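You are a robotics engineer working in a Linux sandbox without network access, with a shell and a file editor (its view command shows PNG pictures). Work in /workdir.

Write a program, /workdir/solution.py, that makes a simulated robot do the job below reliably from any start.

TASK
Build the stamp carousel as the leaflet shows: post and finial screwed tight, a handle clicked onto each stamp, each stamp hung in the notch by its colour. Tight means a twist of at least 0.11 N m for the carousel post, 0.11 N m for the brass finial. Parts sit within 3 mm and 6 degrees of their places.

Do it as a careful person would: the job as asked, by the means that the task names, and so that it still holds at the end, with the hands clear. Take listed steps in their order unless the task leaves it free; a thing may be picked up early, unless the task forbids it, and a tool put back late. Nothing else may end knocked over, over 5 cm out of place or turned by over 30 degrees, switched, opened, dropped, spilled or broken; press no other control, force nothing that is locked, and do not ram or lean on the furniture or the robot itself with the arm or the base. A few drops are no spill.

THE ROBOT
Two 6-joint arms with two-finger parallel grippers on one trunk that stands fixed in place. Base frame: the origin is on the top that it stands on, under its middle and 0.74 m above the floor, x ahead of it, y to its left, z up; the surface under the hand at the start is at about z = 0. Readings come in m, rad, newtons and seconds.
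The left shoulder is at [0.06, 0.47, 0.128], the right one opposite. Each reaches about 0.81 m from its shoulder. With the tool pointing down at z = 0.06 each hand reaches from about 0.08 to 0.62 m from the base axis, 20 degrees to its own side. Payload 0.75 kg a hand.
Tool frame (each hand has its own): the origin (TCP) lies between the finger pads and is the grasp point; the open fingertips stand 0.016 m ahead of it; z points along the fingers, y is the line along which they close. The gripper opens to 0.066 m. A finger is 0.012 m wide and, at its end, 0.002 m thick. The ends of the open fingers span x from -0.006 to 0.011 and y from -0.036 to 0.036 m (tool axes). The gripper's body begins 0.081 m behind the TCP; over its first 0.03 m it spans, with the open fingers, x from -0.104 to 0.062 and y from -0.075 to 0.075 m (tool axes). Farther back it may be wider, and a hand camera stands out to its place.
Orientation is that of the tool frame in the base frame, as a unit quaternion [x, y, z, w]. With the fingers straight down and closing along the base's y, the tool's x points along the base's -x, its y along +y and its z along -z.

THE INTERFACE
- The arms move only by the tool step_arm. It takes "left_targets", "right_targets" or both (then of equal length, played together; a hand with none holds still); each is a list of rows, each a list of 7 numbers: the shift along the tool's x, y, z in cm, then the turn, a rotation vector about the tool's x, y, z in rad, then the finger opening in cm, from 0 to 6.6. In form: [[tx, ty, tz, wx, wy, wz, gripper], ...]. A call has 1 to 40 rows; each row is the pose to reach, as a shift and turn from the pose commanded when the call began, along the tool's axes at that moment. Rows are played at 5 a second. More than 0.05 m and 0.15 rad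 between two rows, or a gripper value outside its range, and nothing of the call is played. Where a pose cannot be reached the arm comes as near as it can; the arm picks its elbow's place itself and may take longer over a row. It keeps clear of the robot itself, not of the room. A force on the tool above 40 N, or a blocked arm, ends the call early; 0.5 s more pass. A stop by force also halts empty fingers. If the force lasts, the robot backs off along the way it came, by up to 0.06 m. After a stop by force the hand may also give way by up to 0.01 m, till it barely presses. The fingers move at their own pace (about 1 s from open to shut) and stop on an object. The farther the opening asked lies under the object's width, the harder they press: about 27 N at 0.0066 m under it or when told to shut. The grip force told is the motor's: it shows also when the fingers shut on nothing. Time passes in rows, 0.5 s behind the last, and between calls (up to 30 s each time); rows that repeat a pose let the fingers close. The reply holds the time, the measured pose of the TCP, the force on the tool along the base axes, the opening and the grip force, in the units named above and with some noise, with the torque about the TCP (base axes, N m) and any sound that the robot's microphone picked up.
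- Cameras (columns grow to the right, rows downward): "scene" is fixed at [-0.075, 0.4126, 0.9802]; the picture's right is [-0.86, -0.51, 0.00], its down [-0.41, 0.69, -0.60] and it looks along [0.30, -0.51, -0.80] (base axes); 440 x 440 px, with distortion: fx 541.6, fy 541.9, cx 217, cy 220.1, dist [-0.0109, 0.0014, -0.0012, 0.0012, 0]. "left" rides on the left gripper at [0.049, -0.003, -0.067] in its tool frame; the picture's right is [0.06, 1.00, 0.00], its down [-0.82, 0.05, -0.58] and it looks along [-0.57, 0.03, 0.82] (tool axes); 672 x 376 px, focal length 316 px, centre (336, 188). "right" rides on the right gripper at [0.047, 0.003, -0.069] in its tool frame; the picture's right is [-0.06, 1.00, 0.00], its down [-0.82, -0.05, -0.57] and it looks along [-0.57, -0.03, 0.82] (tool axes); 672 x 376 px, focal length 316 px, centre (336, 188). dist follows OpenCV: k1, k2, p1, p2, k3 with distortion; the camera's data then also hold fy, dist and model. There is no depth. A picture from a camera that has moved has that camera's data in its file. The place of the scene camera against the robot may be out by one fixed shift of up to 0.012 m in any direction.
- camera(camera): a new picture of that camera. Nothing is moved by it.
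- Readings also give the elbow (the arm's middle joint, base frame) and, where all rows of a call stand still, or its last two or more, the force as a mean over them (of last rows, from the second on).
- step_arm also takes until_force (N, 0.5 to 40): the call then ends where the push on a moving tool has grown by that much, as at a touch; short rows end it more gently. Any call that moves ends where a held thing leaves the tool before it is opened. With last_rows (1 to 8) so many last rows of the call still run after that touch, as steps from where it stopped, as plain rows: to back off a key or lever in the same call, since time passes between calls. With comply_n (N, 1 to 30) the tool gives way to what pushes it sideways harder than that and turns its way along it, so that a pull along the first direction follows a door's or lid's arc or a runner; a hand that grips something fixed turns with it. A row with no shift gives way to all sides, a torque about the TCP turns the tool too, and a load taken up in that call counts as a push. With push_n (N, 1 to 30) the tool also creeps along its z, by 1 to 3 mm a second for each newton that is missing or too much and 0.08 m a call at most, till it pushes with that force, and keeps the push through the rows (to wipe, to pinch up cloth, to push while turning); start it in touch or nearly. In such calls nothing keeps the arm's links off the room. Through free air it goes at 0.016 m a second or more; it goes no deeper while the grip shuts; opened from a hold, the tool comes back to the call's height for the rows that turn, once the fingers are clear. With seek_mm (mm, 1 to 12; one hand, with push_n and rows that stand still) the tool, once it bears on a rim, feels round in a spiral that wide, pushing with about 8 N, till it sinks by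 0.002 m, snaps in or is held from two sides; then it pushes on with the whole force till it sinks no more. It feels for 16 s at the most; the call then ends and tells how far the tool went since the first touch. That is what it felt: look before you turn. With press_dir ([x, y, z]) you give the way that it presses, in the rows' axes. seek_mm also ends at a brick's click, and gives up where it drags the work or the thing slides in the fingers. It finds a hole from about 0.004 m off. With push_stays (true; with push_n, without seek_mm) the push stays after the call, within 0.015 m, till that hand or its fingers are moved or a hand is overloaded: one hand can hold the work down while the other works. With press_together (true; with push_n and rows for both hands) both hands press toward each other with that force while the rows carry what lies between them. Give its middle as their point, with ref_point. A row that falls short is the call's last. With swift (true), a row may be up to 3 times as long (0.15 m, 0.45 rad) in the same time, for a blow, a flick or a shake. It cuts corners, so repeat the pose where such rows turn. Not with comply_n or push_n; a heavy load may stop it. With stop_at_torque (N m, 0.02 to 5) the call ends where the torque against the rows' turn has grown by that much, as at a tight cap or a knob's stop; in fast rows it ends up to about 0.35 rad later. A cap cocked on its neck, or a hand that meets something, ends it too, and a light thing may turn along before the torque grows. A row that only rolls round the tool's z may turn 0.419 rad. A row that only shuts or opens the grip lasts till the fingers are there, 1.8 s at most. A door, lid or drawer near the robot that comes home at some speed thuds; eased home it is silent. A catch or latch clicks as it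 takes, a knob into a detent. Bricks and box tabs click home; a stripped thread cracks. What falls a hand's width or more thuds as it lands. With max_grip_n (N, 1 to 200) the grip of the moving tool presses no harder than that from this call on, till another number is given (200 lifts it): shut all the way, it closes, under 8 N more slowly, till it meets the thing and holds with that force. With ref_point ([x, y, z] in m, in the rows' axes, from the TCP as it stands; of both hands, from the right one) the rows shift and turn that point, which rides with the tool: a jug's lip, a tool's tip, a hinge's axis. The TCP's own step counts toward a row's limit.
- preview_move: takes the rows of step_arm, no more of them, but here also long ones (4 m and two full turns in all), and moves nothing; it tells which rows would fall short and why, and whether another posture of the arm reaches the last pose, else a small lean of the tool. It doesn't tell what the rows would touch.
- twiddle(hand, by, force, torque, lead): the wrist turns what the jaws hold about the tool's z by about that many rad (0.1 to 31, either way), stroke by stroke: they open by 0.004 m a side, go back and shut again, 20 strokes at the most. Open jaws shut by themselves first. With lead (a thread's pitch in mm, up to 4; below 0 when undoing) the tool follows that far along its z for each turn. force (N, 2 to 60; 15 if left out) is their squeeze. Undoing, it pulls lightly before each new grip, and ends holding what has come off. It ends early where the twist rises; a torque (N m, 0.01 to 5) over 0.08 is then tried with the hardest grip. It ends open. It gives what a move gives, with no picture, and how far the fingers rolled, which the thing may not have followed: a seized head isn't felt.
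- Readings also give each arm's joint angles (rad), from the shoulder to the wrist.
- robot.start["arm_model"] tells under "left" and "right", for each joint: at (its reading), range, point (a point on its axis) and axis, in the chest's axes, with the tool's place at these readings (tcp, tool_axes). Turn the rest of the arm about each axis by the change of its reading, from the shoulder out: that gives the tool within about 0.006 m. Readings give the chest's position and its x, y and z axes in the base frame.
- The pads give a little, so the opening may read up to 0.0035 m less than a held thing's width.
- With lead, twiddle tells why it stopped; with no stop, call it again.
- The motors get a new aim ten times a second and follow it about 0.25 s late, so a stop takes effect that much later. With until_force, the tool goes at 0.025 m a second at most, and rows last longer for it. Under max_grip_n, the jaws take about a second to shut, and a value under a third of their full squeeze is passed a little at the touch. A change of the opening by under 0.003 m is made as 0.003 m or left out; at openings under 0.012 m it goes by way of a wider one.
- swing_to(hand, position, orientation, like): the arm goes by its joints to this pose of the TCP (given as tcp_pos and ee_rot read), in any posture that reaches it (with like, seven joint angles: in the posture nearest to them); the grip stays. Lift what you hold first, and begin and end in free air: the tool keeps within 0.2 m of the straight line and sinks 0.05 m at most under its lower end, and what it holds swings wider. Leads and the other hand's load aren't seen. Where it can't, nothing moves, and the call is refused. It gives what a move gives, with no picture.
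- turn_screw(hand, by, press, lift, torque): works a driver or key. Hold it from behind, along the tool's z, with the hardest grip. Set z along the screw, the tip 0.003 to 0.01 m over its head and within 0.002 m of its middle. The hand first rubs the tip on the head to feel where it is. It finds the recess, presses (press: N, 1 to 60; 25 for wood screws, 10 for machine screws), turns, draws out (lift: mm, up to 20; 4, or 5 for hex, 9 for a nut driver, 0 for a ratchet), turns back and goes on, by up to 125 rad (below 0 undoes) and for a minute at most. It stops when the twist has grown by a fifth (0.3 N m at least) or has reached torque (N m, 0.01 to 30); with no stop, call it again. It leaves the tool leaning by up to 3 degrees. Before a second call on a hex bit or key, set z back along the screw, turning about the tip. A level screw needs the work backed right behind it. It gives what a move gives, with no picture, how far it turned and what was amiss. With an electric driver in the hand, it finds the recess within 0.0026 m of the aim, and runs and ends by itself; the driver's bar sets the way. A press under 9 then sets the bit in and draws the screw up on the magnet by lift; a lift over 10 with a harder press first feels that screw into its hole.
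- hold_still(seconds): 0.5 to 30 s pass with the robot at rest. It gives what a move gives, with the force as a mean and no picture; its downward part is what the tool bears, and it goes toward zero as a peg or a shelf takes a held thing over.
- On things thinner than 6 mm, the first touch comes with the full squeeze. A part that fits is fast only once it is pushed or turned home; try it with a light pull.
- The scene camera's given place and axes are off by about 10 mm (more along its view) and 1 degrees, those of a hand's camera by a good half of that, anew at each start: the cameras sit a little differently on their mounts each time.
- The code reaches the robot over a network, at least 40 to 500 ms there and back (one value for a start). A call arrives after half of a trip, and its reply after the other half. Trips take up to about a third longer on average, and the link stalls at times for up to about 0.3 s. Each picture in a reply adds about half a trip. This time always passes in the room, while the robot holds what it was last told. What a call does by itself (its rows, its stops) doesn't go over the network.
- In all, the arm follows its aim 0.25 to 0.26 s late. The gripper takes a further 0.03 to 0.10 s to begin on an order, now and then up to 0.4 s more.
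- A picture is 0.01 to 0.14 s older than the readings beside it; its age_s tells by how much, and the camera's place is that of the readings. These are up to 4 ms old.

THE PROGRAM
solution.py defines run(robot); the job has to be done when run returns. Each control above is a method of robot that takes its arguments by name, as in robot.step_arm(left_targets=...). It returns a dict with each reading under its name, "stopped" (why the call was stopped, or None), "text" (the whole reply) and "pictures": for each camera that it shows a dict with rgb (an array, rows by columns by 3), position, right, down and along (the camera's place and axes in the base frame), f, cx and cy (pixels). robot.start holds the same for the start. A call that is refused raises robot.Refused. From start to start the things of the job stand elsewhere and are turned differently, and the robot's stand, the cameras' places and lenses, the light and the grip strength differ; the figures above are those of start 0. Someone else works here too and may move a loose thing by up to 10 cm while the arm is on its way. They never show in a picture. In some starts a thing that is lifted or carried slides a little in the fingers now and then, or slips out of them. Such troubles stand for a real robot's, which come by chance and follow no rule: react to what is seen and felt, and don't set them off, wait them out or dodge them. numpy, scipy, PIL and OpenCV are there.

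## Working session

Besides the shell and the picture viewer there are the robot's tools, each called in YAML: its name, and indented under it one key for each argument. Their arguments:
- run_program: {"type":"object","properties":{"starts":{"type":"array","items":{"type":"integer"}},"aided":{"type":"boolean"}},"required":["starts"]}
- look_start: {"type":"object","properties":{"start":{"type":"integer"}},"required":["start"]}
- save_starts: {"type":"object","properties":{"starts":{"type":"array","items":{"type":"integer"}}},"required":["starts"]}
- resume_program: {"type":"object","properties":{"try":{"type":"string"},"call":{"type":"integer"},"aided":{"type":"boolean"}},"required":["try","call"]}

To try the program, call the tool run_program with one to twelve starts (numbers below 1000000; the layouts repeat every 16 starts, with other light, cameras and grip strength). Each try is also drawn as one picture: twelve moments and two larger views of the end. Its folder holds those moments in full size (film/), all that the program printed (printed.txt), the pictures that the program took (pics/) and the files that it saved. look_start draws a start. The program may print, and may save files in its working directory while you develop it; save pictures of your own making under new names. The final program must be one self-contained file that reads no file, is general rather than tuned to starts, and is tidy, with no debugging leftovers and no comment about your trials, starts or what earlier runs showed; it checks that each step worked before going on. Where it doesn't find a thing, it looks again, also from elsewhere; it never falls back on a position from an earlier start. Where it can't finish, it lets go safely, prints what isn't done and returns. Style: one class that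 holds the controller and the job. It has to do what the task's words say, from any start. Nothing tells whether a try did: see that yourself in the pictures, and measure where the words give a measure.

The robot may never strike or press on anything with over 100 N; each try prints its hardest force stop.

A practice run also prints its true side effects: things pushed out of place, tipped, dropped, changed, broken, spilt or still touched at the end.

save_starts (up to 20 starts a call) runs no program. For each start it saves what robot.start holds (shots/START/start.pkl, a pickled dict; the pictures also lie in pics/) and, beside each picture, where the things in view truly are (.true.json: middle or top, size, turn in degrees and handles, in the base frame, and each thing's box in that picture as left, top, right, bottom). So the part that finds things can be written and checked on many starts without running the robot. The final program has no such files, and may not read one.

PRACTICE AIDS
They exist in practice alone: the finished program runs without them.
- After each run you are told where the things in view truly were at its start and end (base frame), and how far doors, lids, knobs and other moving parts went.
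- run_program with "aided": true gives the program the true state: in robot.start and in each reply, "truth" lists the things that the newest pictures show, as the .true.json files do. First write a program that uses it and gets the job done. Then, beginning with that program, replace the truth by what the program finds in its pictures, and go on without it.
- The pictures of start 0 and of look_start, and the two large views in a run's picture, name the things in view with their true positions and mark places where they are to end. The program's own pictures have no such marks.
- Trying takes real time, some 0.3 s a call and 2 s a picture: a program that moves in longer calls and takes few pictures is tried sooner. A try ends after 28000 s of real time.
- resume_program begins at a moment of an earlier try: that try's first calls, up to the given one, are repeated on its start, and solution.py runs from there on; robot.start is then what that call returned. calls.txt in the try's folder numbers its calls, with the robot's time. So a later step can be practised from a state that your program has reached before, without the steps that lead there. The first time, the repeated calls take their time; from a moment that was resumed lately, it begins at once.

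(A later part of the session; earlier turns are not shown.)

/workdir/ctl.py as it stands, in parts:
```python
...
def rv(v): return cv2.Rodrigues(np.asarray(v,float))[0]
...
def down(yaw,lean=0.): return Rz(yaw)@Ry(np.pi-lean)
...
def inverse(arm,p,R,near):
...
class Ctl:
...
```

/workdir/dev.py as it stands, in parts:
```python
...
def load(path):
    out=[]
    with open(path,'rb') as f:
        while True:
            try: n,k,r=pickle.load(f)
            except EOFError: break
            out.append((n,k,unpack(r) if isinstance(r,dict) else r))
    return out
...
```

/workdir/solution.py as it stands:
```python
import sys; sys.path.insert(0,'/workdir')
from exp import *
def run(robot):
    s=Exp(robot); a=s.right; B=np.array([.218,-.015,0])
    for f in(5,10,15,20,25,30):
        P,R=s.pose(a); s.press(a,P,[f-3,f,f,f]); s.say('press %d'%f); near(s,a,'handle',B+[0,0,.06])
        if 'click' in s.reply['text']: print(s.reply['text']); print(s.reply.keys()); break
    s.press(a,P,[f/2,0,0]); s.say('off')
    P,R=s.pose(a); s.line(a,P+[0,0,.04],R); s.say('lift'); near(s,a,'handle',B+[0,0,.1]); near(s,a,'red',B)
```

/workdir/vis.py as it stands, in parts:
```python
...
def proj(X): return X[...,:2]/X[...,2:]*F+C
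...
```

```bash
cd /workdir; cat exp.py; cat dev.py; cat vis.py; cat mont.py
```

```text
from ctl import *
import dev,sys
np.set_printoptions(precision=3,suppress=True,linewidth=200)
CAL={'right':np.r_[np.radians([0.01,-0.88,0.09,0.37,-1.31,-0.02]),np.array([4.56,-2.9,-4.99])/1000,np.radians([.12,.28,-.6]),np.radians([.04,.28,-.4])]}
CAL['left']=np.r_[np.radians([-1.23,-1.01,-0.24,1.48,-1.82,-1.75]),np.array([-9.85,-4.62,-1.15])/1000,np.radians([.35,.11,.5]),np.radians([.09,.18,.08])]
class Exp(Ctl):
    def __init__(s,robot):
        super().__init__(dev.Rec(robot))
        for h in CAL: s.arms[h].cal=CAL[h]
        for h in s.arms:
            if robot.start[h+'_gripper_force']>5: s.arms[h].opening=0
    def truth(s,*names,cam='right'):
        r=s.robot.camera(camera=cam); out=[t for t in r['truth'] if any(n in t['name'] for n in names)]
        for t in out: print('  T',t['name'],t['centre'],t['yaw'],t['tilt'])
        return out
    def say(s,tag,r=None,a=None):
        a=a or s.right; r=r or s.reply; p,R=s.pose(a)
        t=[l for l in r['text'].split('\n') if not any(l.startswith(x) for x in('left_','right_','clock','left j','right j','chest','truth'))]
        print(tag,'n',s.robot.n,'t',r['clock'],'p',(p*1e3).round(1),'z',R[:,2].round(3),'F',a.force,'w',a.width,r[a.name+'_gripper_force'],'|',' / '.join(t)[:420])
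import vis
from scipy.optimize import least_squares
PR={k:vis.mm(v) for k,v in dict(post=[0,0,12,0,12,14,9,14,9,66,13,66,13,70,5,70,5,93,4,94,3,94,3,105,2,106,0,106],
 foot=[0,0,60,0,60,6,58,7.5,15.5,15,12,26,4,26,4,37,3,38,0,38],finial=[0,0,12.4,0,12.4,11.5,10.8,18,6.7,23,1.5,27,0,27]).items()}
def truecam(a,p,q):
    t0,R0=vis.campose(p); k=forward(a,q); dq=bend(a,q); t=t0+k.R@a.cal[6:9]; R=rv(k.R@a.cal[9:12])@R0
    for j in range(5,-1,-1):
        Q=rv(k.axes[j]*dq[j]); t=k.points[j]+Q@(t-k.points[j]); R=Q@R
    return t,R
def fit1(v,name,o,ax,w,sig,reaches=(8,5,3,2),dark=False):
    x=np.zeros(5); B=np.linalg.svd(ax[None])[2][1:]; pr=PR[name]; kk=np.arange(len(pr))
    def pose(x): return v.R.T@(o+x[:3]-v.t),v.R.T@vis.unit(ax+x[3:]@B)
    for reach in reaches:
        oc,ac=pose(x); X,n,S,Bc=vis.contour(pr,oc,ac); e,st,fi,fo=vis.edges(v,vis.proj(X),n,w,reach); ok=(st>.15)&(fo[:,2]>-.9 if dark else True)
        S,n,e=S[ok],n[ok],e[ok]; r=np.interp(S[:,0],kk,pr[:,0]); z=np.interp(S[:,0],kk,pr[:,1]); rad=np.c_[r*np.cos(S[:,1]),r*np.sin(S[:,1])]@Bc[:2]
        def fun(x):
            oc,a2=pose(x); res=((vis.proj(oc+np.outer(z,a2)+rad@rv(np.cross(ac,a2)).T)-e)*n).sum(1); c=(reach*.25)**2
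            return np.r_[np.sign(res)*np.sqrt(c*np.log1p(res**2/c)),x/sig]
        x=least_squares(fun,x,x_scale=.001).x
    return o+x[:3],vis.unit(ax+x[3:]@B),np.sqrt(np.mean(fun(x)**2)).round(2),e
def view(s,a):
    r=s.robot.camera(camera=a.name); p=r['pictures'][a.name]; v=vis.prep(p['rgb']); v.t,v.R=truecam(a,p,a.q); v.truth=r.get('truth'); return v
def measure(s,a,F,depth=.061,name='post',show=True):
    v=view(s,a); P,R=s.pose(a)
    o,ax,rms,e=fit1(v,name,P+R[:,2]*depth,-R[:,2],vis.W['post'],np.array([.004,.004,.004,.05,.05]))
    f,_,rms2,e2=fit1(v,'foot',F,UP,[0,0,-1],np.array([.004,.004,.001,.001,.001]),dark=True)
    print('  M',name,o*1e3,np.degrees(ax[:2]),rms,'inhand',R.T@(o-P)*1e3,'off',(o-f)*1e3,[(t['centre'],t['yaw']) for t in v.truth if name in t['name'] or 'foot' in t['name']])
    return o,ax,f
def near(s,a,n,p):
    T=s.robot.camera(camera=a.name)['truth']; T=[t for t in T if n in t['name']]
    if not T: print('  none'); return None
    t=min(T,key=lambda t:np.linalg.norm(np.array(t['centre'])-p)); print('  T',t['name'],t['centre'],t['yaw'],t['tilt']); return np.array(t['centre'])
"""development helpers (recording, simple motion)"""
import numpy as np, pickle, time, cv2
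from scipy.spatial.transform import Rotation as Rot
DOWN=np.array([[-1,0,0],[0,1,0],[0,0,-1.]])
def ori(yaw=0,pitch=0,roll=0):
    return Rot.from_euler('z',yaw,degrees=True).as_matrix()@Rot.from_euler('y',-pitch,degrees=True).as_matrix()@DOWN@Rot.from_euler('z',roll,degrees=True).as_matrix()
def pack(r):
    r=dict(r); pics={}
    for k,p in (r.get('pictures') or {}).items():
        p=dict(p); p['png']=cv2.imencode('.png',p.pop('rgb')[:,:,::-1])[1].tobytes(); pics[k]=p
    r['pictures']=pics
    return r
def unpack(r):
    for p in r.get('pictures',{}).values():
        if 'png' in p: p['rgb']=cv2.imdecode(np.frombuffer(p.pop('png'),np.uint8),1)[:,:,::-1].copy()
    return r
def load(path):
    out=[]
    with open(path,'rb') as f:
        while True:
            try: n,k,r=pickle.load(f)
            except EOFError: break
            out.append((n,k,unpack(r) if isinstance(r,dict) else r))
    return out
class Rec:
    def __init__(s,robot):
        s.r=robot; s.start=robot.start; s.Refused=robot.Refused; s.f=open('log.pkl','wb'); pickle.dump(('start',{},pack(robot.start)),s.f); s.n=0
    def note(s,k,v): pickle.dump(('note',k,[v]),s.f); s.f.flush()
    def __getattr__(s,name):
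        def call(**kw):
            s.n+=1
            r=getattr(s.r,name)(**kw); pickle.dump((name,kw,pack(r)),s.f); s.f.flush(); return r
        return call
class Bot:
    def __init__(s,robot):
        s.r=Rec(robot); s.st=robot.start
        s.cmd={h:s.meas(h) for h in ('left','right')}; s.g={h:s.st[h+'_grip_width']*100 if s.st[h+'_gripper_force']<5 else 0 for h in ('left','right')}
    def meas(s,h): return np.array(s.st[h+'_tcp_pos']),Rot.from_quat(s.st[h+'_ee_rot']).as_matrix()
    def rows(s,h,poses,g=None):
        p0,R0=s.cmd[h]
        if g is not None: s.g[h]=g
        return [[float(x) for x in list(R0.T@(p-p0)*100)+list(Rot.from_matrix(R0.T@R).as_rotvec())+[min(6.6,s.g[h])]] for p,R in poses]
    def path(s,h,p,R,step=0.035,astep=0.14):
        p0,R0=s.cmd[h]; p=np.array(p,float); w=Rot.from_matrix(R0.T@R).as_rotvec()
        n=int(max(1,np.ceil(np.linalg.norm(p-p0)/step),np.ceil(np.linalg.norm(w)/astep)))
        return [(p0+(p-p0)*(i+1)/n,R0@Rot.from_rotvec(w*(i+1)/n).as_matrix()) for i in range(n)]
    def play(s,h,poses,g=None,**kw):
        s.st=s.r.step_arm(**{h+'_targets':s.rows(h,poses,g)},**kw); s.cmd[h]=poses[-1]
        s.r.note('cmd',(h,poses[-1]))
        if s.st['stopped']: print('STOP',s.st['stopped']); s.cmd[h]=s.meas(h)
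        return s.st
    def go(s,h,p,R=None,g=None,hold=1,step=0.035,**kw):
        P=s.path(h,p,s.cmd[h][1] if R is None else R,step)
        return s.play(h,P+[P[-1]]*hold,g,**kw)
    def grip(s,h,g,**kw): return s.play(h,[s.cmd[h]],g,**kw)
    def cam(s,c): return s.r.camera(camera=c)
    def err(s,h):
        p,R=s.meas(h); return np.r_[(p-s.cmd[h][0])*1000,np.degrees(Rot.from_matrix(R@s.cmd[h][1].T).as_rotvec())].round(2)
import numpy as np, cv2
from types import SimpleNamespace as NS
from scipy.spatial.transform import Rotation as Rot
def rv(v): return Rot.from_rotvec(v).as_matrix()
def unit(v): v=np.asarray(v,float); return v/(np.linalg.norm(v,axis=-1,keepdims=True)+1e-12)
def campose(p): return np.array(p['position'],float),Rot.from_matrix(np.array([p['right'],p['down'],p['along']]).T).as_matrix()
F=316.4; C=np.array([335.5,187.5])
def proj(X): return X[...,:2]/X[...,2:]*F+C
def ray(u): u=np.asarray(u,float); return np.concatenate([(u-C)/F,np.ones(u.shape[:-1]+(1,))],-1)
def contour(profile,origin,axis,spacing=3.0):
    """outline of a turned body in camera coordinates -> points, image normals, (r,z) index"""
    r,z=profile[:,0],profile[:,1]
    eye=-origin; h=eye@axis; ex=eye-h*axis; rho=np.linalg.norm(ex)+1e-9; ex=ex/rho; ey=np.cross(axis,ex)
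    dr,dz=np.diff(r),np.diff(z); ln=np.hypot(dr,dz); nr,nz=dz/ln,-dr/ln
    lim=np.arccos(np.clip((nr*r[:-1]-nz*(h-z[:-1]))/(np.maximum(nr,1e-9)*rho),-1,1))
    step=spacing*np.hypot(rho,h-z.mean())/F
    S=[]
    for i in range(len(ln)):
        if 0<lim[i]<np.pi:
            n=max(1,int(round(ln[i]/step))); s=(np.arange(n)+.5)/n
            for sg in (1,-1): S.append(np.c_[i+s,np.full(n,sg*lim[i]),np.zeros(n)])
        if i and r[i]>0 and dr[i-1]*dz[i]-dz[i-1]*dr[i]>0:
            n=int(round(abs(lim[i]-lim[i-1])*r[i]/step))
            if n:
                a=lim[i-1]+(lim[i]-lim[i-1])*(np.arange(n)+.5)/n
                for sg in (1,-1): S.append(np.c_[np.full(n,i),sg*a,np.ones(n)])
    S=np.concatenate(S); k=np.arange(len(r)); rr,zz=np.interp(S[:,0],k,r),np.interp(S[:,0],k,z); c,s=np.cos(S[:,1]),np.sin(S[:,1])
    P=np.c_[rr*c,rr*s,zz]; view=np.array([rho,0,h])-P; view=unit(view)
    i=np.minimum(S[:,0].astype(int),len(ln)-1); arc=S[:,2]>0
    N=np.c_[nr[i]*c,nr[i]*s,nz[i]]
    side=np.cross(view,np.c_[-s,c,0*c]); mean=N+np.c_[nr[i-1]*c,nr[i-1]*s,nz[i-1]]
    N[arc]=(unit(side)*np.sign((side*mean).sum(1))[:,None])[arc]
    t=np.geomspace(0.002,np.hypot(z[-1]-z[0],2*r.max()),22)
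    Q=(P+N*0.0003)[:,None]+view[:,None]*t[None,:,None]
    hid=(np.hypot(Q[...,0],Q[...,1])<np.interp(Q[...,2],z,r,left=-1,right=-1)).any(1)
    B=np.array([ex,ey,axis])
    return (origin+P@B)[~hid],unit((N@B)[~hid,:2]),S[~hid],B
def prep(rgb):
    im=rgb.astype(np.float32); sm=cv2.GaussianBlur(im,(0,0),0.9)
    l=np.log(sm+6); a=l[...,0]-l[...,1]; b=l[...,2]-l[...,1]
    m=(a<-0.02)&(a>-0.4)&(b<0.08)&(b>-0.45)&(sm[...,1]>60)
    ref=np.array([np.median(a[m]),np.median(b[m]),np.median(l[...,1][m])]) if m.sum()>500 else np.array([-.12,-.2,5.28])
    return NS(rgb=im,feat=np.stack([a,b,l[...,1]],-1)-ref.astype(np.float32))
def sample(img,U): return cv2.remap(img,U[...,0].astype(np.float32),U[...,1].astype(np.float32),cv2.INTER_LINEAR,borderMode=cv2.BORDER_REPLICATE)
def edges(v,u,n,w,reach,free=None):
    """offset of the object's edge along each normal, with a strength"""
    s=np.arange(-reach-4,reach+4.01,0.5); T=n[:,::-1]*[1,-1]
    U=u[:,None]+n[:,None]*s[None,:,None]
    g=(sample(v.feat,U+T[:,None])+sample(v.feat,U-T[:,None]))@np.asarray(w,np.float32)/2
    d=(g[:,4:-12]+g[:,6:-10]-g[:,10:-6]-g[:,12:-4])/2
    k=np.argmax(d*np.exp(-0.5*(s[8:-8]/(reach+.5))**2),1); rows=np.arange(len(u)); st=d[rows,k]; off=s[8:-8][k]
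    f=np.arange(-3,3.01,0.5); U=u[:,None]+n[:,None]*(off[:,None]+f)[...,None]
    c=(sample(v.rgb,U)*2+sample(v.rgb,U+T[:,None]*.8)+sample(v.rgb,U-T[:,None]*.8))/4
    dc=c[:,:3].mean(1)-c[:,-3:].mean(1); p=(c*unit(dc)[:,None]).sum(2)
    gr=np.maximum(p[:,:-2]-p[:,2:],0); gr=np.maximum(gr-0.4*gr.max(1,keepdims=True),0)+1e-9
    off=off+(gr*f[1:-1]).sum(1)/gr.sum(1)
    e=u+n*off[:,None]
    ok=(e[:,0]>2)&(e[:,0]<669)&(e[:,1]>2)&(e[:,1]<373)
    fin=sample(v.feat,(e-n*2.5)[:,None])[:,0]; fout=sample(v.feat,(e+n*2.5)[:,None])[:,0]
    return e,np.where(ok,st,0),fin,fout
def mm(p): return np.array(p,float).reshape(-1,2)/1000
PROF={'block':mm([0,0,17,0,17,1.5,18,1.5,18,16.3,17.3,17,3.5,17,3.5,28,2.7,29,0,29]),
 'foot':mm([0,0,60,0,60,5,56,8,15,14,12,26,4,26,4,37,3,38,0,38]),
 'wheel':mm([0,0,75,0,75,8,15,8,15,24,0,24]),
}
CH={'red':(1.2,.04),'yellow':(.26,-.85),'green':(-.57,-.48),'blue':(-.27,.75),'purple':(.71,.95),'pink':(.5,.26)}
W={k:np.r_[np.array(c)/np.dot(c,c),0] for k,c in CH.items()}
W.update(foot=np.array([1.,0,-.7]),wheel=np.array([2.5,-.5,0]),handle=np.array([1.2,0,-.4]),post=np.array([.8,-1,0]),finial=np.array([.8,-1,0]))
import sys
from PIL import Image, ImageDraw
def mont(files,out,cols=2,scale=1,rot=False,crop=None):
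    ims=[Image.open(f).convert('RGB') for f in files]
    if crop: ims=[i.crop(crop) for i in ims]
    if rot: ims=[i.rotate(180) for i in ims]
    ims=[i.resize((int(i.width*scale),int(i.height*scale)),Image.LANCZOS) for i in ims]
    w=max(i.width for i in ims);h=max(i.height for i in ims)
    W=Image.new('RGB',(w*cols,h*((len(ims)+cols-1)//cols)))
    for k,i in enumerate(ims):
        ImageDraw.Draw(i).text((3,3),files[k].split('/')[-1],fill=(255,0,255))
        W.paste(i,((k%cols)*w,(k//cols)*h))
    W.save(out)
if __name__=='__main__':
    import argparse
    p=argparse.ArgumentParser();p.add_argument('files',nargs='+');p.add_argument('-o',default='v/m.png');p.add_argument('-c',type=int,default=2);p.add_argument('-s',type=float,default=1);p.add_argument('-r',action='store_true');p.add_argument('-x',type=int,nargs=4)
    a=p.parse_args();mont(a.files,a.o,a.c,a.s,a.r,a.x)
```

View /workdir/start0/pics/000_scene.png

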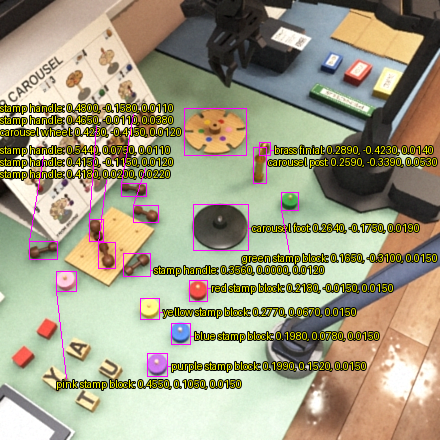

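```bash
cd /workdir; ls runs; ls runs/004_* | head -30; ls runs/004_start0/pics | head; ls shots/0 shots/0/pics; cat an7.py; cat kin.py
```

```text
002_start1
003_start0
004_start0
004_start3
005_start0
006_start0
007_start0
008_start0
009_start0
010_start0
011_start0
012_start0
013_start0
014_start0
015_start0
016_start0
017_start0
018_start0
019_start0
020_start0
021_start0
022_start0
022_start16
023_start0
runs/004_start0:
calls.txt
film
film.png
log.pkl
pics
printed.txt
solution.py

runs/004_start3:
calls.txt
film
film.png
log.pkl
pics
printed.txt
solution.py
000_left.json
000_left.png
000_right.json
000_right.png
000_scene.json
000_scene.png
005_right.json
005_right.png
007_right.json
007_right.png
shots/0:
pics
start.pkl

shots/0/pics:
000_left.json
000_left.png
000_left.true.json
000_right.json
000_right.png
000_right.true.json
000_scene.json
000_scene.png
000_scene.true.json
import sys,pickle
from dev import *; from kin import IDX,Arm; from vis import *
from scipy.optimize import least_squares
np.set_printoptions(precision=2,suppress=True,linewidth=200)
def grav(arm,q):
    p,R,P,A=arm.fk(q,True)
    coms=[(1,(P[1]+P[2])/2,.8),(2,(P[2]+P[4])/2,.7),(4,P[4]+R[:,2]*.09,.6)]
    return np.array([sum(m*np.cross(c-P[j],[0,0,-9.81])@A[j] for l,c,m in coms if l>=j) for j in range(6)])
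x=np.r_[np.radians([0.01,-0.88,0.09,0.37,-1.31,-0.02]),np.array([4.56,-2.9,-4.99])/1000,np.radians([.12,.28,-.6]),np.radians([.04,.28,-.4])]
V=[]
for run in('005_start0','003_start0'):
  if run[2]=='5': L=load(f'runs/{run}/log.pkl'); s0=L[0][2]
  else: L=[y for st,c in pickle.load(open(f'runs/{run}/log.pkl','rb')) for y in(('step_arm',0,st),('camera',0,c))]
  a=Arm(s0,'right')
  for n,k,r in L:
    if n=='step_arm': st=r
    if n=='camera':
        p=r['pictures']['right'];t0,R0=campose(p);q=np.array(st['right_joint angles'])[IDX];G=grav(a,q);_,Rt,P,A=a.fk(q,True)
        dq=x[:6]+np.r_[0,x[12]*G[1],x[13]*G[2],x[14]*G[3],x[14]*G[4],0]; t=t0+Rt@x[6:9]; R=rv(Rt@x[9:12])@R0
        for j in range(5,-1,-1):
            Q=rv(A[j]*dq[j]); t=P[j]+Q@(t-P[j]); R=Q@R
        v=prep(p['rgb']);v.t,v.R=t,R;V.append(v)
pickle.dump(V,open('an7.pkl','wb'))
def dirv(az,tilt): az,tilt=np.radians([az,tilt]); return np.array([np.sin(tilt)*np.cos(az),np.sin(tilt)*np.sin(az),np.cos(tilt)])
JOBS={
'post':(lambda g:[0,0,g[0],0,g[0],g[1],g[2],g[1],g[2],g[3],13,g[3],13,g[4],g[5],g[4],g[5],g[6]-1,g[5]-1,g[6],g[7],g[6],g[7],105,g[7]-1,106,0,106],[10,13,8,68,72,4.8,96,3],[.259,-.339,0],(0,0),[2,3,4,5,6,7],W['post']),
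'finial':(lambda g:[0,0,g[0],0,g[0],g[1],g[2],18,g[3],23,g[4],27,0,27],[12.2,12,10.5,7,2],[.289,-.423,0],(0,0),[2,3,5,17],W['post']),
'foot':(lambda g:[0,0,60,0,60,g[0],g[1],g[2],g[3],g[4],g[5],g[6],g[7],g[6],g[7],37,g[7]-1,38,0,38],[6.5,56,9.5,15,14,12,26,4],[.264,-.175,0],(0,0),[2,6,7,8,9,18],[0,0,-1]),
'block':(lambda g:[0,0,g[0],0,g[0],2,18,2,18,g[1]-1,17,g[1],g[2],g[1],g[2],28,g[2]-1,29,0,29],[17,19.5,3.5],[.218,-.015,0],(0,0),[8,11,20],W['red']),
'handle':(lambda g:[0,0,g[0],0,g[0],g[1],g[2],g[3],g[2],g[4],g[5],g[4],12.5,g[6],12.5,g[7],g[8],52,g[9],56,0,56],[10,12,4.5,14,35,11,37,46,10.5,5],[.415,-.115,.0115],(171,85),[19,18,12],W['handle']),
}
ims=[]
for name in sys.argv[1:]:
    f,g0,o0,(az,tl),views,w=JOBS[name]; g=np.array(g0,float); o0=np.array(o0); pz=np.zeros(5); dv=np.zeros((len(views),3)); ng=len(g)
    def pose(pz,d,v):
        a=dirv(az+pz[3],tl+pz[4]) if name=='handle' else np.array([0,0,1.]); o=o0+(pz[:3]+d)/1000-(a*.028 if name=='handle' else 0); return v.R.T@(o-v.t),v.R.T@a
    if name=='handle':
        best=[]
        for z in range(0,360,5):
            az=z;o,a=pose(pz,dv[0],V[views[0]]);X,n,S,B=contour(mm(f(g)),o,a);best.append((np.minimum(edges(V[views[0]],proj(X),n,w,4)[1],.6).sum(),z))
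        az=max(best)[1];print('az',az)
    for reach in(10,8,6,4,3,2,2):
        M=[]
        for i,vi in enumerate(views):
            v=V[vi];o,a=pose(pz,dv[i],v);X,n,S,B=contour(mm(f(g)),o,a,2);e,st,fi,fo=edges(v,proj(X),n,w,reach);ok=st>.15
            if name=='foot':
                e2,st2,_,_=edges(v,proj(X),n,[0,0,1],reach);m=S[:,0]>5.5;e[m]=e2[m];ok[m]=st2[m]>.15
            if name=='block':
                e2,st2,_,_=edges(v,proj(X),n,[-1,-1,0],reach);m=S[:,0]>5.5;e[m]=e2[m];ok[m]=st2[m]>.15
            M.append((S[ok],n[ok],e[ok],B))
        def fun(x):
            pr=mm(f(x[:ng]));k=np.arange(len(pr));out=[];d=x[ng+5:-1].reshape(-1,3)
            for i,(S,n,e,B) in enumerate(M):
                o,a=pose(x[ng:ng+5],d[i],V[views[i]]);r=np.interp(S[:,0],k,pr[:,0]);z=np.interp(S[:,0],k,pr[:,1])
                X=o+np.outer(z,a)+np.c_[r*np.cos(S[:,1]),r*np.sin(S[:,1])]@B[:2];res=((proj(X)-e)*n).sum(1)+x[-1];c=(reach*.25)**2
                out.append(np.sign(res)*np.sqrt(c*np.log1p(res**2/c)))
            return np.r_[np.concatenate(out),(x[:ng]-g0)/4,x[ng:ng+5]/[1,1,.2,20,2],d.ravel()/1,x[-1]*10]
        s=least_squares(fun,np.r_[g,pz,dv.ravel(),0]);g=s.x[:ng];pz=s.x[ng:ng+5];dv=s.x[ng+5:-1].reshape(-1,3)
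    print(name,np.round(f(g),1).tolist(),pz,'bias',s.x[-1].round(2),'dv',abs(dv).max().round(1))
    for i in {'post':(1,3),'finial':(0,2),'foot':(0,3),'block':(0,2),'handle':(0,1)}[name]:
        v=V[views[i]];o,a=pose(pz,dv[i],v);u=proj(contour(mm(f(g)),o,a,2)[0]);lo=u.min(0)-6;sc=min(480/(u.max(0)+6-lo))
        im=cv2.warpAffine((255*(v.rgb/255)**.7).astype(np.uint8),np.array([[sc,0,-lo[0]*sc],[0,sc,-lo[1]*sc]]),(480,480),flags=cv2.INTER_CUBIC)
        for p in (u-lo)*sc: cv2.circle(im,tuple(int(i) for i in p.round()),1,(255,0,255),-1)
        ims.append(im[::-1,::-1])
while len(ims)%4: ims.append(ims[0]*0)
cv2.imwrite('v/m.png',np.vstack([np.hstack(ims[i:i+4]) for i in range(0,len(ims),4)])[:,:,::-1])
import numpy as np
from scipy.spatial.transform import Rotation as Rot
IDX=[0,1,3,4,5,6]
def rv(v): return Rot.from_rotvec(v).as_matrix()
class Arm:
    def __init__(s,start,h):
        m=start['arm_model'][h]; c=np.array(start['chest position'])
        s.at=np.array(m['at'])[IDX]; s.pt=np.array(m['point'])[IDX]+c; s.ax=np.array(m['axis'])[IDX]; s.ax/=np.linalg.norm(s.ax,axis=1)[:,None]
        s.tcp=np.array(m['tcp'])+c; s.R=Rot.from_matrix(np.array(m['tool_axes']).T).as_matrix(); s.range=np.array(m['range'])[IDX]
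    def fk(s,q,full=False):
        R=np.eye(3);t=np.zeros(3);P=[];A=[]
        for i in range(6):
            P.append(R@s.pt[i]+t);A.append(R@s.ax[i])
            Ri=rv(s.ax[i]*(q[i]-s.at[i])); t=t+R@(s.pt[i]-Ri@s.pt[i]); R=R@Ri
        if full: return R@s.tcp+t,R@s.R,np.array(P),np.array(A)
        return R@s.tcp+t,R@s.R
def jac(arm,q):
    p,R,P,A=arm.fk(q,True); return np.r_[np.cross(A,p-P).T,A.T]
def ik(arm,p,R,q):
    q=q.copy()
    for i in range(20):
        a,B=arm.fk(q); e=np.r_[p-a,Rot.from_matrix(R@B.T).as_rotvec()]
        q+=np.linalg.solve(jac(arm,q),e)
        if abs(e).max()<1e-7: break
    return q
```

```bash
cd /workdir; ls runs/004_start0/pics/*.png | wc -l; f=$(ls runs/004_start0/pics/*_right.png | sed -n '2p;5p;9p;13p;17p;21p'); python3 mont.py -r -c 2 $f -o v/m.png; cat shots/0/pics/000_right.true.json | head -c 1200; echo; cat shots/0/pics/000_right.json; cat runs/004_start0/solution.py
```

```text
69
{"time_s": 0.0, "things": [{"name": "carousel foot", "centre": [0.264, -0.175, 0.019], "size": [0.12, 0.12, 0.038], "yaw": 45.0, "tilt": 0, "foot_top_z": [0.0, 0.038]}, {"name": "carousel wheel", "centre": [0.423, -0.415, 0.012], "size": [0.151, 0.151, 0.024], "yaw": 5.0, "tilt": 0, "foot_top_z": [0.0, 0.024], "box": [220, 38, 361, 175]}, {"name": "red stamp block", "centre": [0.218, -0.015, 0.015], "size": [0.036, 0.036, 0.029], "yaw": 58.0, "tilt": 0, "foot_top_z": [0.0, 0.029]}, {"name": "yellow stamp block", "centre": [0.277, 0.067, 0.015], "size": [0.036, 0.036, 0.029], "yaw": -104.0, "tilt": 0, "foot_top_z": [0.0, 0.029]}, {"name": "green stamp block", "centre": [0.165, -0.31, 0.015], "size": [0.036, 0.036, 0.029], "yaw": 108.0, "tilt": 0, "foot_top_z": [0.0, 0.029]}, {"name": "blue stamp block", "centre": [0.198, 0.078, 0.015], "size": [0.036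, 0.036, 0.029], "yaw": -26.0, "tilt": 0, "foot_top_z": [0.0, 0.029]}, {"name": "purple stamp block", "centre": [0.199, 0.152, 0.015], "size": [0.036, 0.036, 0.029], "yaw": -133.0, "tilt": 0, "foot_top_z": [0.0, 0.029]}, {"name": "pink stamp block", "centre": [0.455, 0.105, 0.015], "size": [0.036, 0.036, 0.029], "yaw": -94.0, "tilt": 0, 
{"position": [0.2983, -0.3581, 0.3286], "right": [0.059, 0.9983, -0.0075], "down": [0.8217, -0.0444, 0.5682], "along": [0.5668, -0.0397, -0.8228], "f": 316.4, "cx": 336.0, "cy": 188.0, "age_s": 0.033}import sys; sys.path.insert(0,'/workdir')
from dev import *
np.set_printoptions(precision=2,suppress=True,linewidth=200)
def run(robot):
    b=Bot(robot); rng=np.random.default_rng(0)
    b.go('left',[0.25,0.35,0.25],ori(0))
    for h,sg in (('right',-1),('left',1)):
        sh=np.array([0.06,0.47*sg])
        b.go(h,[0.25,0.1*sg,0.22],ori(-40*sg))
        for g in (4.4,2.5,1.0,0,6.6):
            b.grip(h,g); c=b.cam(h); print(g,b.st[h+'_grip_width'],b.st[h+'_gripper_force'],c['taken'])
        for i in range(22):
            while True:
                p=np.array([rng.uniform(0.15,0.42),rng.uniform(-0.35,0.05) if sg<0 else rng.uniform(-0.1,0.2),rng.uniform(0.15,0.22)])
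                if 0.25<np.linalg.norm(p[:2]-sh)<0.56: break
            az=np.degrees(np.arctan2(*(p[:2]-sh)[::-1]))
            R=ori(az,rng.uniform(-15,10),rng.uniform(-80,80))
            b.go(h,p,R); b.cam(h); print(h,p,b.err(h),b.st[h+'_contact_force'])
        p=np.array([0.25,-0.1 if sg<0 else 0.05,0.16]);R=ori(-30*sg,-10)
        for d in ([3,0,0,0],[-3,0,0,0],[0,3,0,0],[0,-3,0,0],[0,0,3,0],[0,0,-1,10]):
            b.go(h,p+np.array(d[:3])*0.01,ori(-30*sg,-10+d[3],d[3])); b.go(h,p,R); b.cam(h); print('rep',d,b.err(h),b.st[h+'_contact_force'])
        if h=='right':
            for ax in range(3):
                for k in [1,2,3,4,5,6,5,4,3,2,1,0]:
                    b.go(h,p+np.eye(3)[ax]*k*0.002,R,hold=0); print('fine',ax,k*2,(b.meas(h)[0]-p)*1000,b.err(h)[3:],b.st[h+'_contact_force'])
            r=b.r.hold_still(seconds=3); b.st=r; print('held',(b.meas(h)[0]-p)*1000)
        b.go(h,[0.25,0.4*sg,0.25],ori(0))
```

View /workdir/v/m.png

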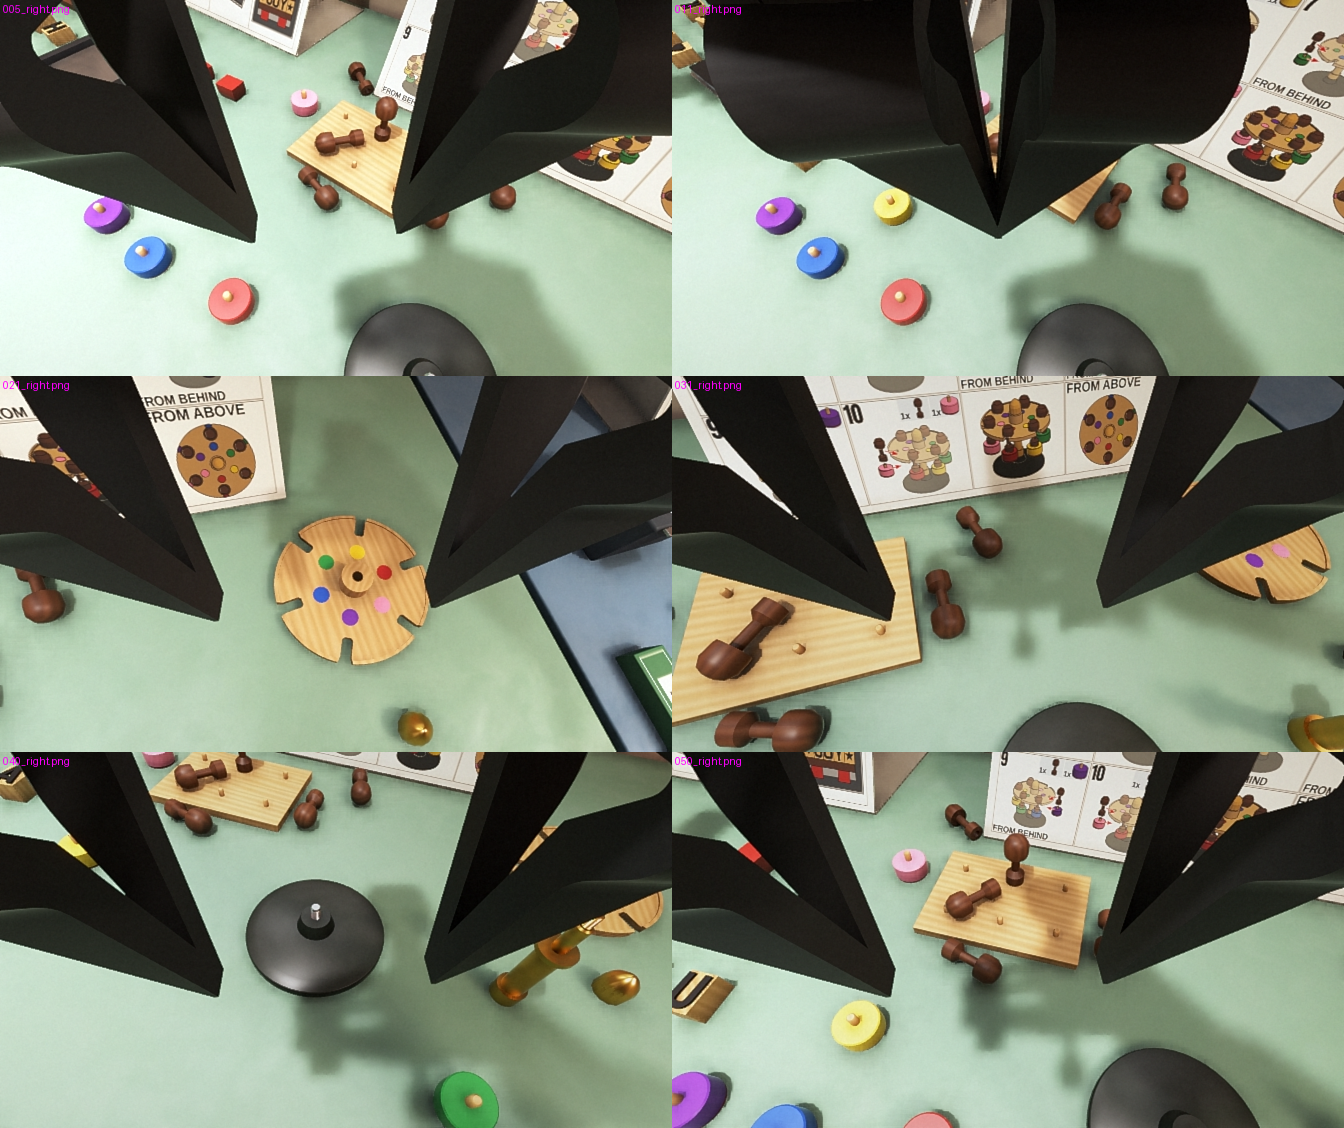

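```bash
cd /workdir; wc -l an*.py; grep -l "15.41\|finger" an*.py; cat an9.py | head -60; python3 -c "
import pickle,numpy as np
np.set_printoptions(precision=2,suppress=True,linewidth=200)
for i in range(16):
    s=pickle.load(open(f'shots/{i}/start.pkl','rb')); print(i,np.array(s['left_tcp_pos']),np.array(s['right_tcp_pos']),np.array(s['left_ee_rot']),np.array(s['right_ee_rot']))
print(s['arm_model']['right']['range'])"
```

```text
   35 an1.py
   21 an2.py
   69 an3.py
   47 an4.py
   51 an5.py
   19 an6.py
   66 an7.py
   41 an8.py
   20 an9.py
  369 total
import pickle
from vis import *
import vis,an3
from dev import load
np.set_printoptions(precision=2,suppress=True,linewidth=200)
rows=[]
an3.PROF['block']=mm([0,0,17,0,17,2,18,2,18,19,17,20,3.5,20,3.5,28,2.5,29,0,29])
for run,i in(('004_start0',38),('004_start3',9)):
    O,D,s0=pickle.load(open('an3.pkl','rb'))[run]; pics=[list(r['pictures'].values())[0]['rgb'] for n,k,r in load(f'runs/{run}/log.pkl') if n=='camera']
    d=D[i];v=prep(pics[i]);ims=[]
    for m in [m for m in an3.measure(v,d.t,d.R,O,2) if m[0] in CH and np.linalg.norm(m[2].mean(0))<.3][:2]:
        u=proj((m[1]+O[m[0]]-d.t)@d.R);lo=np.floor(u.min(0)-5);sc=6
        Y=cv2.cvtColor(pics[i],cv2.COLOR_RGB2YCrCb); Cc=Y.copy();Cc[...,0]=150;Cc=cv2.cvtColor(Cc,cv2.COLOR_YCrCb2RGB)
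        for src in(np.dstack([Y[...,0]]*3),Cc):
            im=cv2.warpAffine(src,np.array([[sc,0,-lo[0]*sc],[0,sc,-lo[1]*sc]]),(400,400),flags=cv2.INTER_NEAREST)
            for p in (u-lo)*sc: cv2.circle(im,tuple(int(i) for i in p.round()),1,(255,0,255),-1)
            for p in (m[3]-lo)*sc: cv2.circle(im,tuple(int(i) for i in p.round()),1,(0,255,255),-1)
            ims.append(im[::-1,::-1])
    rows.append(np.hstack(ims))
cv2.imwrite('v/m.png',np.vstack(rows)[:,:,::-1])
0 [0.4  0.47 0.25] [ 0.34 -0.36  0.26] [ 0.    1.    0.   -0.01] [ 0.  1. -0. -0.]
1 [0.4  0.47 0.2 ] [ 0.32 -0.34  0.33] [ 0.    1.    0.   -0.01] [ 0.    1.   -0.   -0.01]
2 [0.35 0.03 0.21] [ 0.39 -0.41  0.29] [ 0.    1.    0.01 -0.  ] [-0.    1.   -0.   -0.01]
3 [0.29 0.   0.21] [ 0.34 -0.29  0.25] [ 0.    1.    0.01 -0.  ] [-0.    1.   -0.   -0.01]
4 [0.35 0.06 0.21] [ 0.31 -0.28  0.33] [ 0.    1.    0.01 -0.01] [-0.    1.   -0.   -0.01]
5 [0.35 0.03 0.21] [ 0.35 -0.29  0.28] [ 0.    1.    0.01 -0.01] [-0.    1.   -0.   -0.01]
6 [0.35 0.02 0.21] [ 0.31 -0.28  0.31] [ 0.  1.  0. -0.] [-0.    1.   -0.   -0.01]
7 [0.35 0.06 0.21] [ 0.3  -0.19  0.3 ] [ 0.    1.    0.01 -0.  ] [-0.  1. -0. -0.]
8 [0.4  0.47 0.28] [ 0.38 -0.42  0.29] [-0.    1.    0.   -0.01] [ 0.    1.   -0.   -0.01]
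9 [0.34 0.07 0.21] [ 0.36 -0.22  0.21] [ 0.    1.    0.01 -0.01] [-0.    1.   -0.01 -0.  ]
10 [0.29 0.04 0.26] [ 0.32 -0.27  0.26] [ 0.    1.    0.01 -0.  ] [-0.    1.   -0.01 -0.01]
11 [ 0.29 -0.01  0.21] [ 0.32 -0.36  0.3 ] [ 0.    1.    0.01 -0.  ] [ 0.    1.   -0.   -0.01]
12 [0.35 0.05 0.21] [ 0.27 -0.23  0.31] [ 0.    1.    0.01 -0.01] [-0.    1.   -0.01 -0.  ]
13 [0.35 0.03 0.21] [ 0.32 -0.26  0.29] [ 0.    1.    0.01 -0.  ] [-0.    1.   -0.01 -0.01]
14 [0.35 0.07 0.23] [ 0.28 -0.22  0.33] [ 0.    1.    0.01 -0.  ] [-0.    1.   -0.01 -0.  ]
15 [0.29 0.01 0.21] [ 0.33 -0.44  0.28] [ 0.    1.    0.01 -0.  ] [-0.    1.   -0.   -0.01]
[[-3.05433, 3.05433], [-1.81514, 1.22173], [0.0, 0.0], [0.03491, 3.10669], [-3.05433, 3.05433], [-1.8326, 2.19911], [-3.05433, 3.05433]]
```

```bash
cd /workdir; cat an5.py; cat an4.py | head -50
```

```text
import sys,pickle
from dev import *; from vis import *
from scipy.optimize import least_squares
np.set_printoptions(precision=2,suppress=True,linewidth=200)
MN={('004_start0','left'):[-9.85,-4.62,-1.15,.35,.11,.4],('004_start0','right'):[4.56,-2.9,-4.99,.12,.28,-.3],('004_start3','left'):[3.85,-2.97,-1.13,-.01,-.44,0],('004_start3','right'):[12.72,-4.71,-7.5,.63,.88,.44]}
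NOM={'left':([47,-3,-67.5],[-28.03,-26.43,83.62]),'right':([47,3,-68.3],[-26.88,-28.53,90.2])}
def mount(h,x): return np.array(NOM[h][0])/1000+x[:3]/1000, rv(np.radians(x[3:]))@rv(np.radians(NOM[h][1]))
V=[]
for ci,(run,h) in enumerate(MN):
    L=load(f'runs/{run}/log.pkl');cnt=0
    for n,k,r in L:
        if n=='step_arm': st=r
        if n=='camera' and k['camera']==h:
            cnt+=1
            if cnt in(1,2,3,5,7,9,11): V.append((ci,h,st[h+'_grip_width'],prep(r['pictures'][h]['rgb'])))
m0=np.array(list(MN.values()))
t,R=mount('right',m0[1])
def tri(p66,p25):
    d=[R@ray([671-p[0],375-p[1]]) for p in (p66,p25)]; o=[t-[0,.033,0],t-[0,.0125,0]]
    s=np.linalg.lstsq(np.c_[d[0],-d[1]],o[1]-o[0],rcond=None)[0]; return (o[0]+d[0]*s[0])*1000
B,Cc=tri((218,244),(285,240)),tri((222,216),(286,212))
def onplane(p,y):
    d=R@ray([671-p[0],375-p[1]]); return (t+d*(.033+y-t[1])/d[1]-[0,.033,0])*1000
print(B,Cc,onplane((133,0),.001),[onplane((40,197),y) for y in(.005,.01,.015)],tri((0,187),(125,172)))
A=tri((0,187),(125,172)); D=onplane((150,40),.001)
S0=np.array([[B+(A-B)*.8,B+(A-B)*.05],[B+(Cc-B)*.15,B+(Cc-B)*.85],[Cc+(D-Cc)*.05,D]])
def pts(S,ci,h,w,m):
    t,R=mount(h,m); U=[];N=[]
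    for sg in(1,-1):
        for s,n in zip(S,(20,5,20)):
            P=(s[0]+np.linspace(0,1,n)[:,None]*(s[1]-s[0]))/1000+[0,w/2,0]; P=P*[1,sg,1]; u=proj((P-t)@R); d=unit(u[-1]-u[0]); U.append(u);N.append(np.tile(np.array([d[1],-d[0]])*-sg,(n,1)))
    return np.concatenate(U),np.concatenate(N)
S=S0.copy();m=m0.copy();bias=np.zeros(4)
for reach in(10,8,5,3,2):
    E=[]
    for ci,h,w,v in V:
        u,n=pts(S,ci,h,w,m[ci]); e,st,fi,fo=edges(v,u,n,[0,0,-1],reach); E.append((e,(st>.6)&(fi[:,2]<-1)))
    def fun(x):
        S=x[:18].reshape(3,2,3);m=x[18:42].reshape(4,6);o=[]
        for (ci,h,w,v),(e,ok) in zip(V,E):
            u,n=pts(S,ci,h,w,m[ci]); r=((u-e)*n).sum(1)[ok]+x[42+ci]; c=(reach*.2)**2; o.append(np.sign(r)*np.sqrt(c*np.log1p(r*r/c)))
        return np.r_[np.concatenate(o),(S-S0).ravel()/10,((m-m0)/[.5,.5,1.5,.15,.15,.7]).ravel(),x[42:]/.3]
    s=least_squares(fun,np.r_[S.ravel(),m.ravel(),bias]);S=s.x[:18].reshape(3,2,3);m=s.x[18:42].reshape(4,6);bias=s.x[42:]
    print(reach,np.sqrt(np.mean(s.fun**2)),np.mean([e[1].mean() for e in E]))
print(S.reshape(3,6).round(2).tolist(),m,bias,sep='\n')
ims=[]
for ci,h,w,v in V[7:9]+V[17:19]:
    im=(255*(v.rgb/255)**.55).astype(np.uint8);u,n=pts(S,ci,h,w,m[ci])
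    for a,b in zip(u,n): cv2.line(im,tuple(int(i) for i in a.round()),tuple(int(i) for i in (a+4*b).round()),(255,0,255))
    ims.append(im[::-1,::-1])
cv2.imwrite('v/m.png',np.vstack([np.hstack(ims[:2]),np.hstack(ims[2:])])[:,:,::-1])
import sys,pickle
from dev import *; from kin import IDX,Arm; from vis import *
from scipy.optimize import least_squares
np.set_printoptions(precision=2,suppress=True,linewidth=200)
data=pickle.load(open('an3.pkl','rb'))
def profs(g):
    return {'block':mm([0,0,17+g[0],0,17+g[0],1.5,18,1.5,18,16.3+g[1],17.3,17+g[1],3.5,17,3.5,28,2.7,29,0,29]),
 'foot':mm([0,0,60,0,60,5+g[2],56+g[3],8+g[2],15,14,12,26,4,26,4,37,3,38,0,38]),
 'wheel':mm([0,0,75.3,0,75.3,8+g[4],15,8,15,24,0,24])}
def grav(arm,q):
    p,R,P,A=arm.fk(q,True)
    coms=[(1,(P[1]+P[2])/2,.8),(2,(P[2]+P[4])/2,.7),(4,P[4]+R[:,2]*.09,.6)]
    return np.array([sum(m*np.cross(c-P[j],[0,0,-9.81])@A[j] for l,c,m in coms if l>=j) for j in range(6)])
for run,(O,D,s0) in data.items():
    arms={h:Arm(s0,h) for h in ('left','right')}; keys=list(O)
    for d in D:
        a=arms[d.h]; d.G=grav(a,d.q); p,R,P,A=a.fk(d.q,True); d.P,d.A,d.Rt,d.p=P,A,R,p
        d.tau=np.array([np.cross(A[j],p-P[j])@d.st[d.h+'_contact_force']+A[j]@d.st[d.h+'_torque'] for j in range(6)])
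        d.m=[(keys.index(m[0]),'block' if m[0] in CH else m[0],unit(m[1][:,:2]),m[4][:,0],m[2],m[3]) for m in d.M]
    def pose(d,x):
        dq=x[:6]+np.r_[0,x[12]*d.G[1],x[13]*d.G[2],x[14]*d.G[3],x[14]*d.G[4],0]+x[15:21]*d.tau
        t=d.t0+d.Rt@x[6:9]; R=rv(d.Rt@x[9:12])@d.R0
        for j in range(5,-1,-1):
            Q=rv(d.A[j]*dq[j]); t=d.P[j]+Q@(t-d.P[j]); R=Q@R
        return t,R
    N=23
    def fun(x,mask):
        pr=profs(x[2*N:2*N+5]*1000); o=x[2*N+5:].reshape(-1,2); out=[]
        for d in D:
            xa=(x[:N] if d.h=='left' else x[N:2*N])*mask; t,R=pose(d,xa)
            for i,k,cs,s,n,e in d.m:
                kk=np.arange(len(pr[k])); P=np.c_[cs*np.interp(s,kk,pr[k][:,0])[:,None]+O[keys[i]][:2]+o[i],np.interp(s,kk,pr[k][:,1])]
                r=((C+(proj((P-t)@R)-C)*(1+xa[22])-e)*n).sum(1)+xa[21]*100
                out.append(np.sign(r)*np.sqrt(.5*np.log1p(r*r/.5)))
        return np.r_[np.concatenate(out),x[:2*N]/.03,x[2*N:2*N+5]/.003,o.ravel()/.0001]
    for name,on in (('offs+mount',list(range(12))+[21]),('+grav',list(range(15))+[21]),('+tau',list(range(22))),('+f',range(23))):
        mask=np.zeros(N);mask[list(on)]=1
        if name=='offs+mount': x=np.zeros(2*N+5+2*len(keys))
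        s=least_squares(fun,x,args=(mask,),x_scale=.01,max_nfev=25,method='lm' if 0 else 'trf'); x=s.x
        print(run,name,round(s.cost,1),'rms',np.sqrt(np.mean(s.fun**2)).round(3),'geom',x[2*N:2*N+5]*1000)
        for xa in (x[:N],x[N:2*N]): print('    off',np.degrees(xa[:6]),'mnt',xa[6:9]*1000,np.degrees(xa[9:12]),'sag',np.degrees(xa[12:15]),'tau',np.degrees(xa[15:21]),'bias',(xa[21]*100).round(2),xa[22].round(4))
    print('obj',x[2*N+5:]*1000)
    E=[]
    for d in D:
        t,R=pose(d,x[:N] if d.h=='left' else x[N:2*N])
        if len(d.M)>=5: E.append(np.r_[(d.t-t)*1000,np.degrees(Rot.from_matrix(d.R@R.T).as_rotvec())])
    print('free-vs-model std',np.std(E,0))
```

```bash
cd /workdir; cat > g1.py <<'EOF'
import pickle, numpy as np, cv2
from ctl import *
from vis import proj,unit
np.set_printoptions(precision=3,suppress=True,linewidth=200)
class R: start=pickle.load(open('shots/0/start.pkl','rb'))
c=Ctl(R)
FING=np.array([(7,0,16),(0,0,16),(8.6,2.2,14.5),(15.5,18,-20.7),(-20,5,-34),(-29,7,-55),(22,27,-45),(-25,27,-45),(20,3,-35)])/1000
t=np.array([47,3,-68.3])/1000; Rm=rv(np.radians([-26.88,-28.53,90.2]))
def mask(w,t):
    m=np.ones((376,672),np.uint8)
    for s in(1,-1):
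        u=proj(((FING+[0,w/2,0])*[1,s,1]-t)@Rm); cv2.fillConvexPoly(m,cv2.convexHull(u.astype(np.int32)),0)
    return m
ims=[]
for f,w in(('005',.044),('011',0),('021',.066),('007',.025)):
    im=cv2.imread(f'runs/004_start0/pics/{f}_right.png'); im=(255*(im/255)**.6).astype(np.uint8); m=mask(w,t+[.00456,-.0029,-.005]); im[cv2.Canny(m*255,1,2)>0]=(255,0,255); ims.append(im[::-1,::-1])
cv2.imwrite('v/m.png',np.vstack([np.hstack(ims[:2]),np.hstack(ims[2:])]))
M=cv2.erode(mask(.066,t),np.ones((41,41),np.uint8),borderValue=0)
X,Y=np.meshgrid(np.arange(.02,.64,.015),np.arange(-.58,.3,.015)); G=np.c_[X.ravel(),Y.ravel(),np.full(X.size,.015)]
ok=(np.hypot(G[:,0]-.06,abs(G[:,1])-.47)>.12)&(np.hypot(G[:,0],G[:,1])>.06)&~((G[:,0]>.56)&(G[:,1]<.03)); G=G[ok]
rng=np.random.default_rng(0); cand={}
for h,sg in(('right',-1),('left',1)):
    a=c.arms[h]; L=[]
    while len(L)<2500:
        P=(rng.integers(18,39)/100,rng.integers(-45,30)/100,rng.choice([.2,.22]),rng.integers(-18,18)*10,rng.choice([-10,0,10,20])); R_=down(*np.radians(P[3:])); p=np.array(P[:3])
        q=inverse(a,p,R_,np.array([0,0,1,0,1.5,0]))
        if q is None or q[2]<.55 or abs(q[5])>2.6 or q[4]<.4 or abs(q[3])>1.2 or q[2]>2.3: continue
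        w=p-R_[:,2]*.2
        if min(np.hypot(*p[:2]),np.hypot(*w[:2]))<.25 or w[0]>.42 : continue
        o=p+R_@t; Xc=(G-o)@R_@Rm; u=proj(Xc).round().astype(int); v=(Xc[:,2]>0)&(u[:,0]>=0)&(u[:,0]<672)&(u[:,1]>=0)&(u[:,1]<376)
        v[v]=M[u[v,1],u[v,0]]>0; d=np.linalg.norm(G-o,axis=1); L.append((h,P,v*np.clip((.52-d)/.14,0,1),q))
    cand[h]=L
def val(S):
    r=sum(s[2] for s in S if s[0]=='right');l=sum(s[2] for s in S if s[0]=='left')
    f=lambda n:1-np.exp(-n/1.3)
    return f(r+l).mean()+.3*(f(r)*(G[:,1]<.1)).mean()+.3*(f(l)*(G[:,1]>-.12)).mean()
S=[cand[h][i] for i,h in enumerate(['right']*8+['left']*6)]
for it in range(3):
    for i in range(len(S)):
        rest=S[:i]+S[i+1:]; b=[(h,0,sum(s[2] for s in rest if s[0]==h)) for h in cand]
        S[i]=max(cand[S[i][0]],key=lambda s:val(b+[s]))
n=sum(s[2] for s in S); print(val(S),np.percentile(n,[1,5,25,50]))
for s in S: print(s[0],[float(x) for x in s[1]],s[3])
print(G[n<1][:,:2].tolist()[::4])
EOF
python3 g1.py
```

```text
1.1352292117465446 [0.688 1.013 2.    2.983]
right [0.24, -0.13, 0.22, -20.0, -10.0] [0.996 0.104 1.478 0.17  1.598 1.346]
right [0.33, -0.14, 0.22, 60.0, -10.0] [ 0.897  0.361  1.113 -0.027  1.841 -0.155]
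right [0.36, -0.25, 0.22, -80.0, -10.0] [ 0.546 -0.006  1.616  0.163  1.469  1.931]
right [0.26, -0.42, 0.22, 0.0, -10.0] [ 0.21  -0.394  2.003  0.037  1.704  0.212]
right [0.22, -0.4, 0.22, -20.0, -10.0] [ 0.293 -0.527  2.1    0.105  1.707  0.649]
right [0.25, -0.12, 0.22, -160.0, -10.0] [ 1.135  0.044  1.555 -0.125  1.42  -2.344]
right [0.29, -0.37, 0.22, 150.0, -10.0] [ 0.531 -0.422  2.025 -0.153  1.453 -2.076]
right [0.27, -0.1, 0.22, 120.0, -10.0] [ 1.122  0.295  1.212 -0.146  1.732 -0.989]
left [0.29, 0.26, 0.22, -150.0, -10.0] [-0.85  -0.187  1.815  0.172  1.48   1.755]
left [0.35, 0.25, 0.22, -20.0, -10.0] [-0.623  0.126  1.449 -0.048  1.734 -0.278]
left [0.2, 0.24, 0.22, -100.0, -10.0] [-1.102 -0.208  1.837  0.105  1.653  0.645]
left [0.36, 0.07, 0.2, 30.0, -10.0] [-0.859  0.553  0.867 -0.174  1.751 -1.412]
left [0.27, 0.09, 0.22, -120.0, -10.0] [-1.132  0.33   1.16   0.145  1.75   0.982]
left [0.37, 0.14, 0.22, -70.0, -10.0] [-0.845  0.467  0.944  0.067  1.893  0.393]
[[0.2900000000000001, -0.58], [0.4700000000000001, -0.58], [0.2900000000000001, -0.565], [0.2900000000000001, -0.5499999999999999], [0.5300000000000001, -0.33999999999999975], [0.5450000000000002, -0.3099999999999997], [0.5300000000000001, -0.1749999999999996], [0.5300000000000001, -0.06999999999999951], [0.6200000000000001, 0.035000000000000586], [0.02, 0.1550000000000007], [0.6350000000000001, 0.23000000000000076], [0.6200000000000001, 0.2750000000000008], [0.6350000000000001, 0.2900000000000008]]
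```

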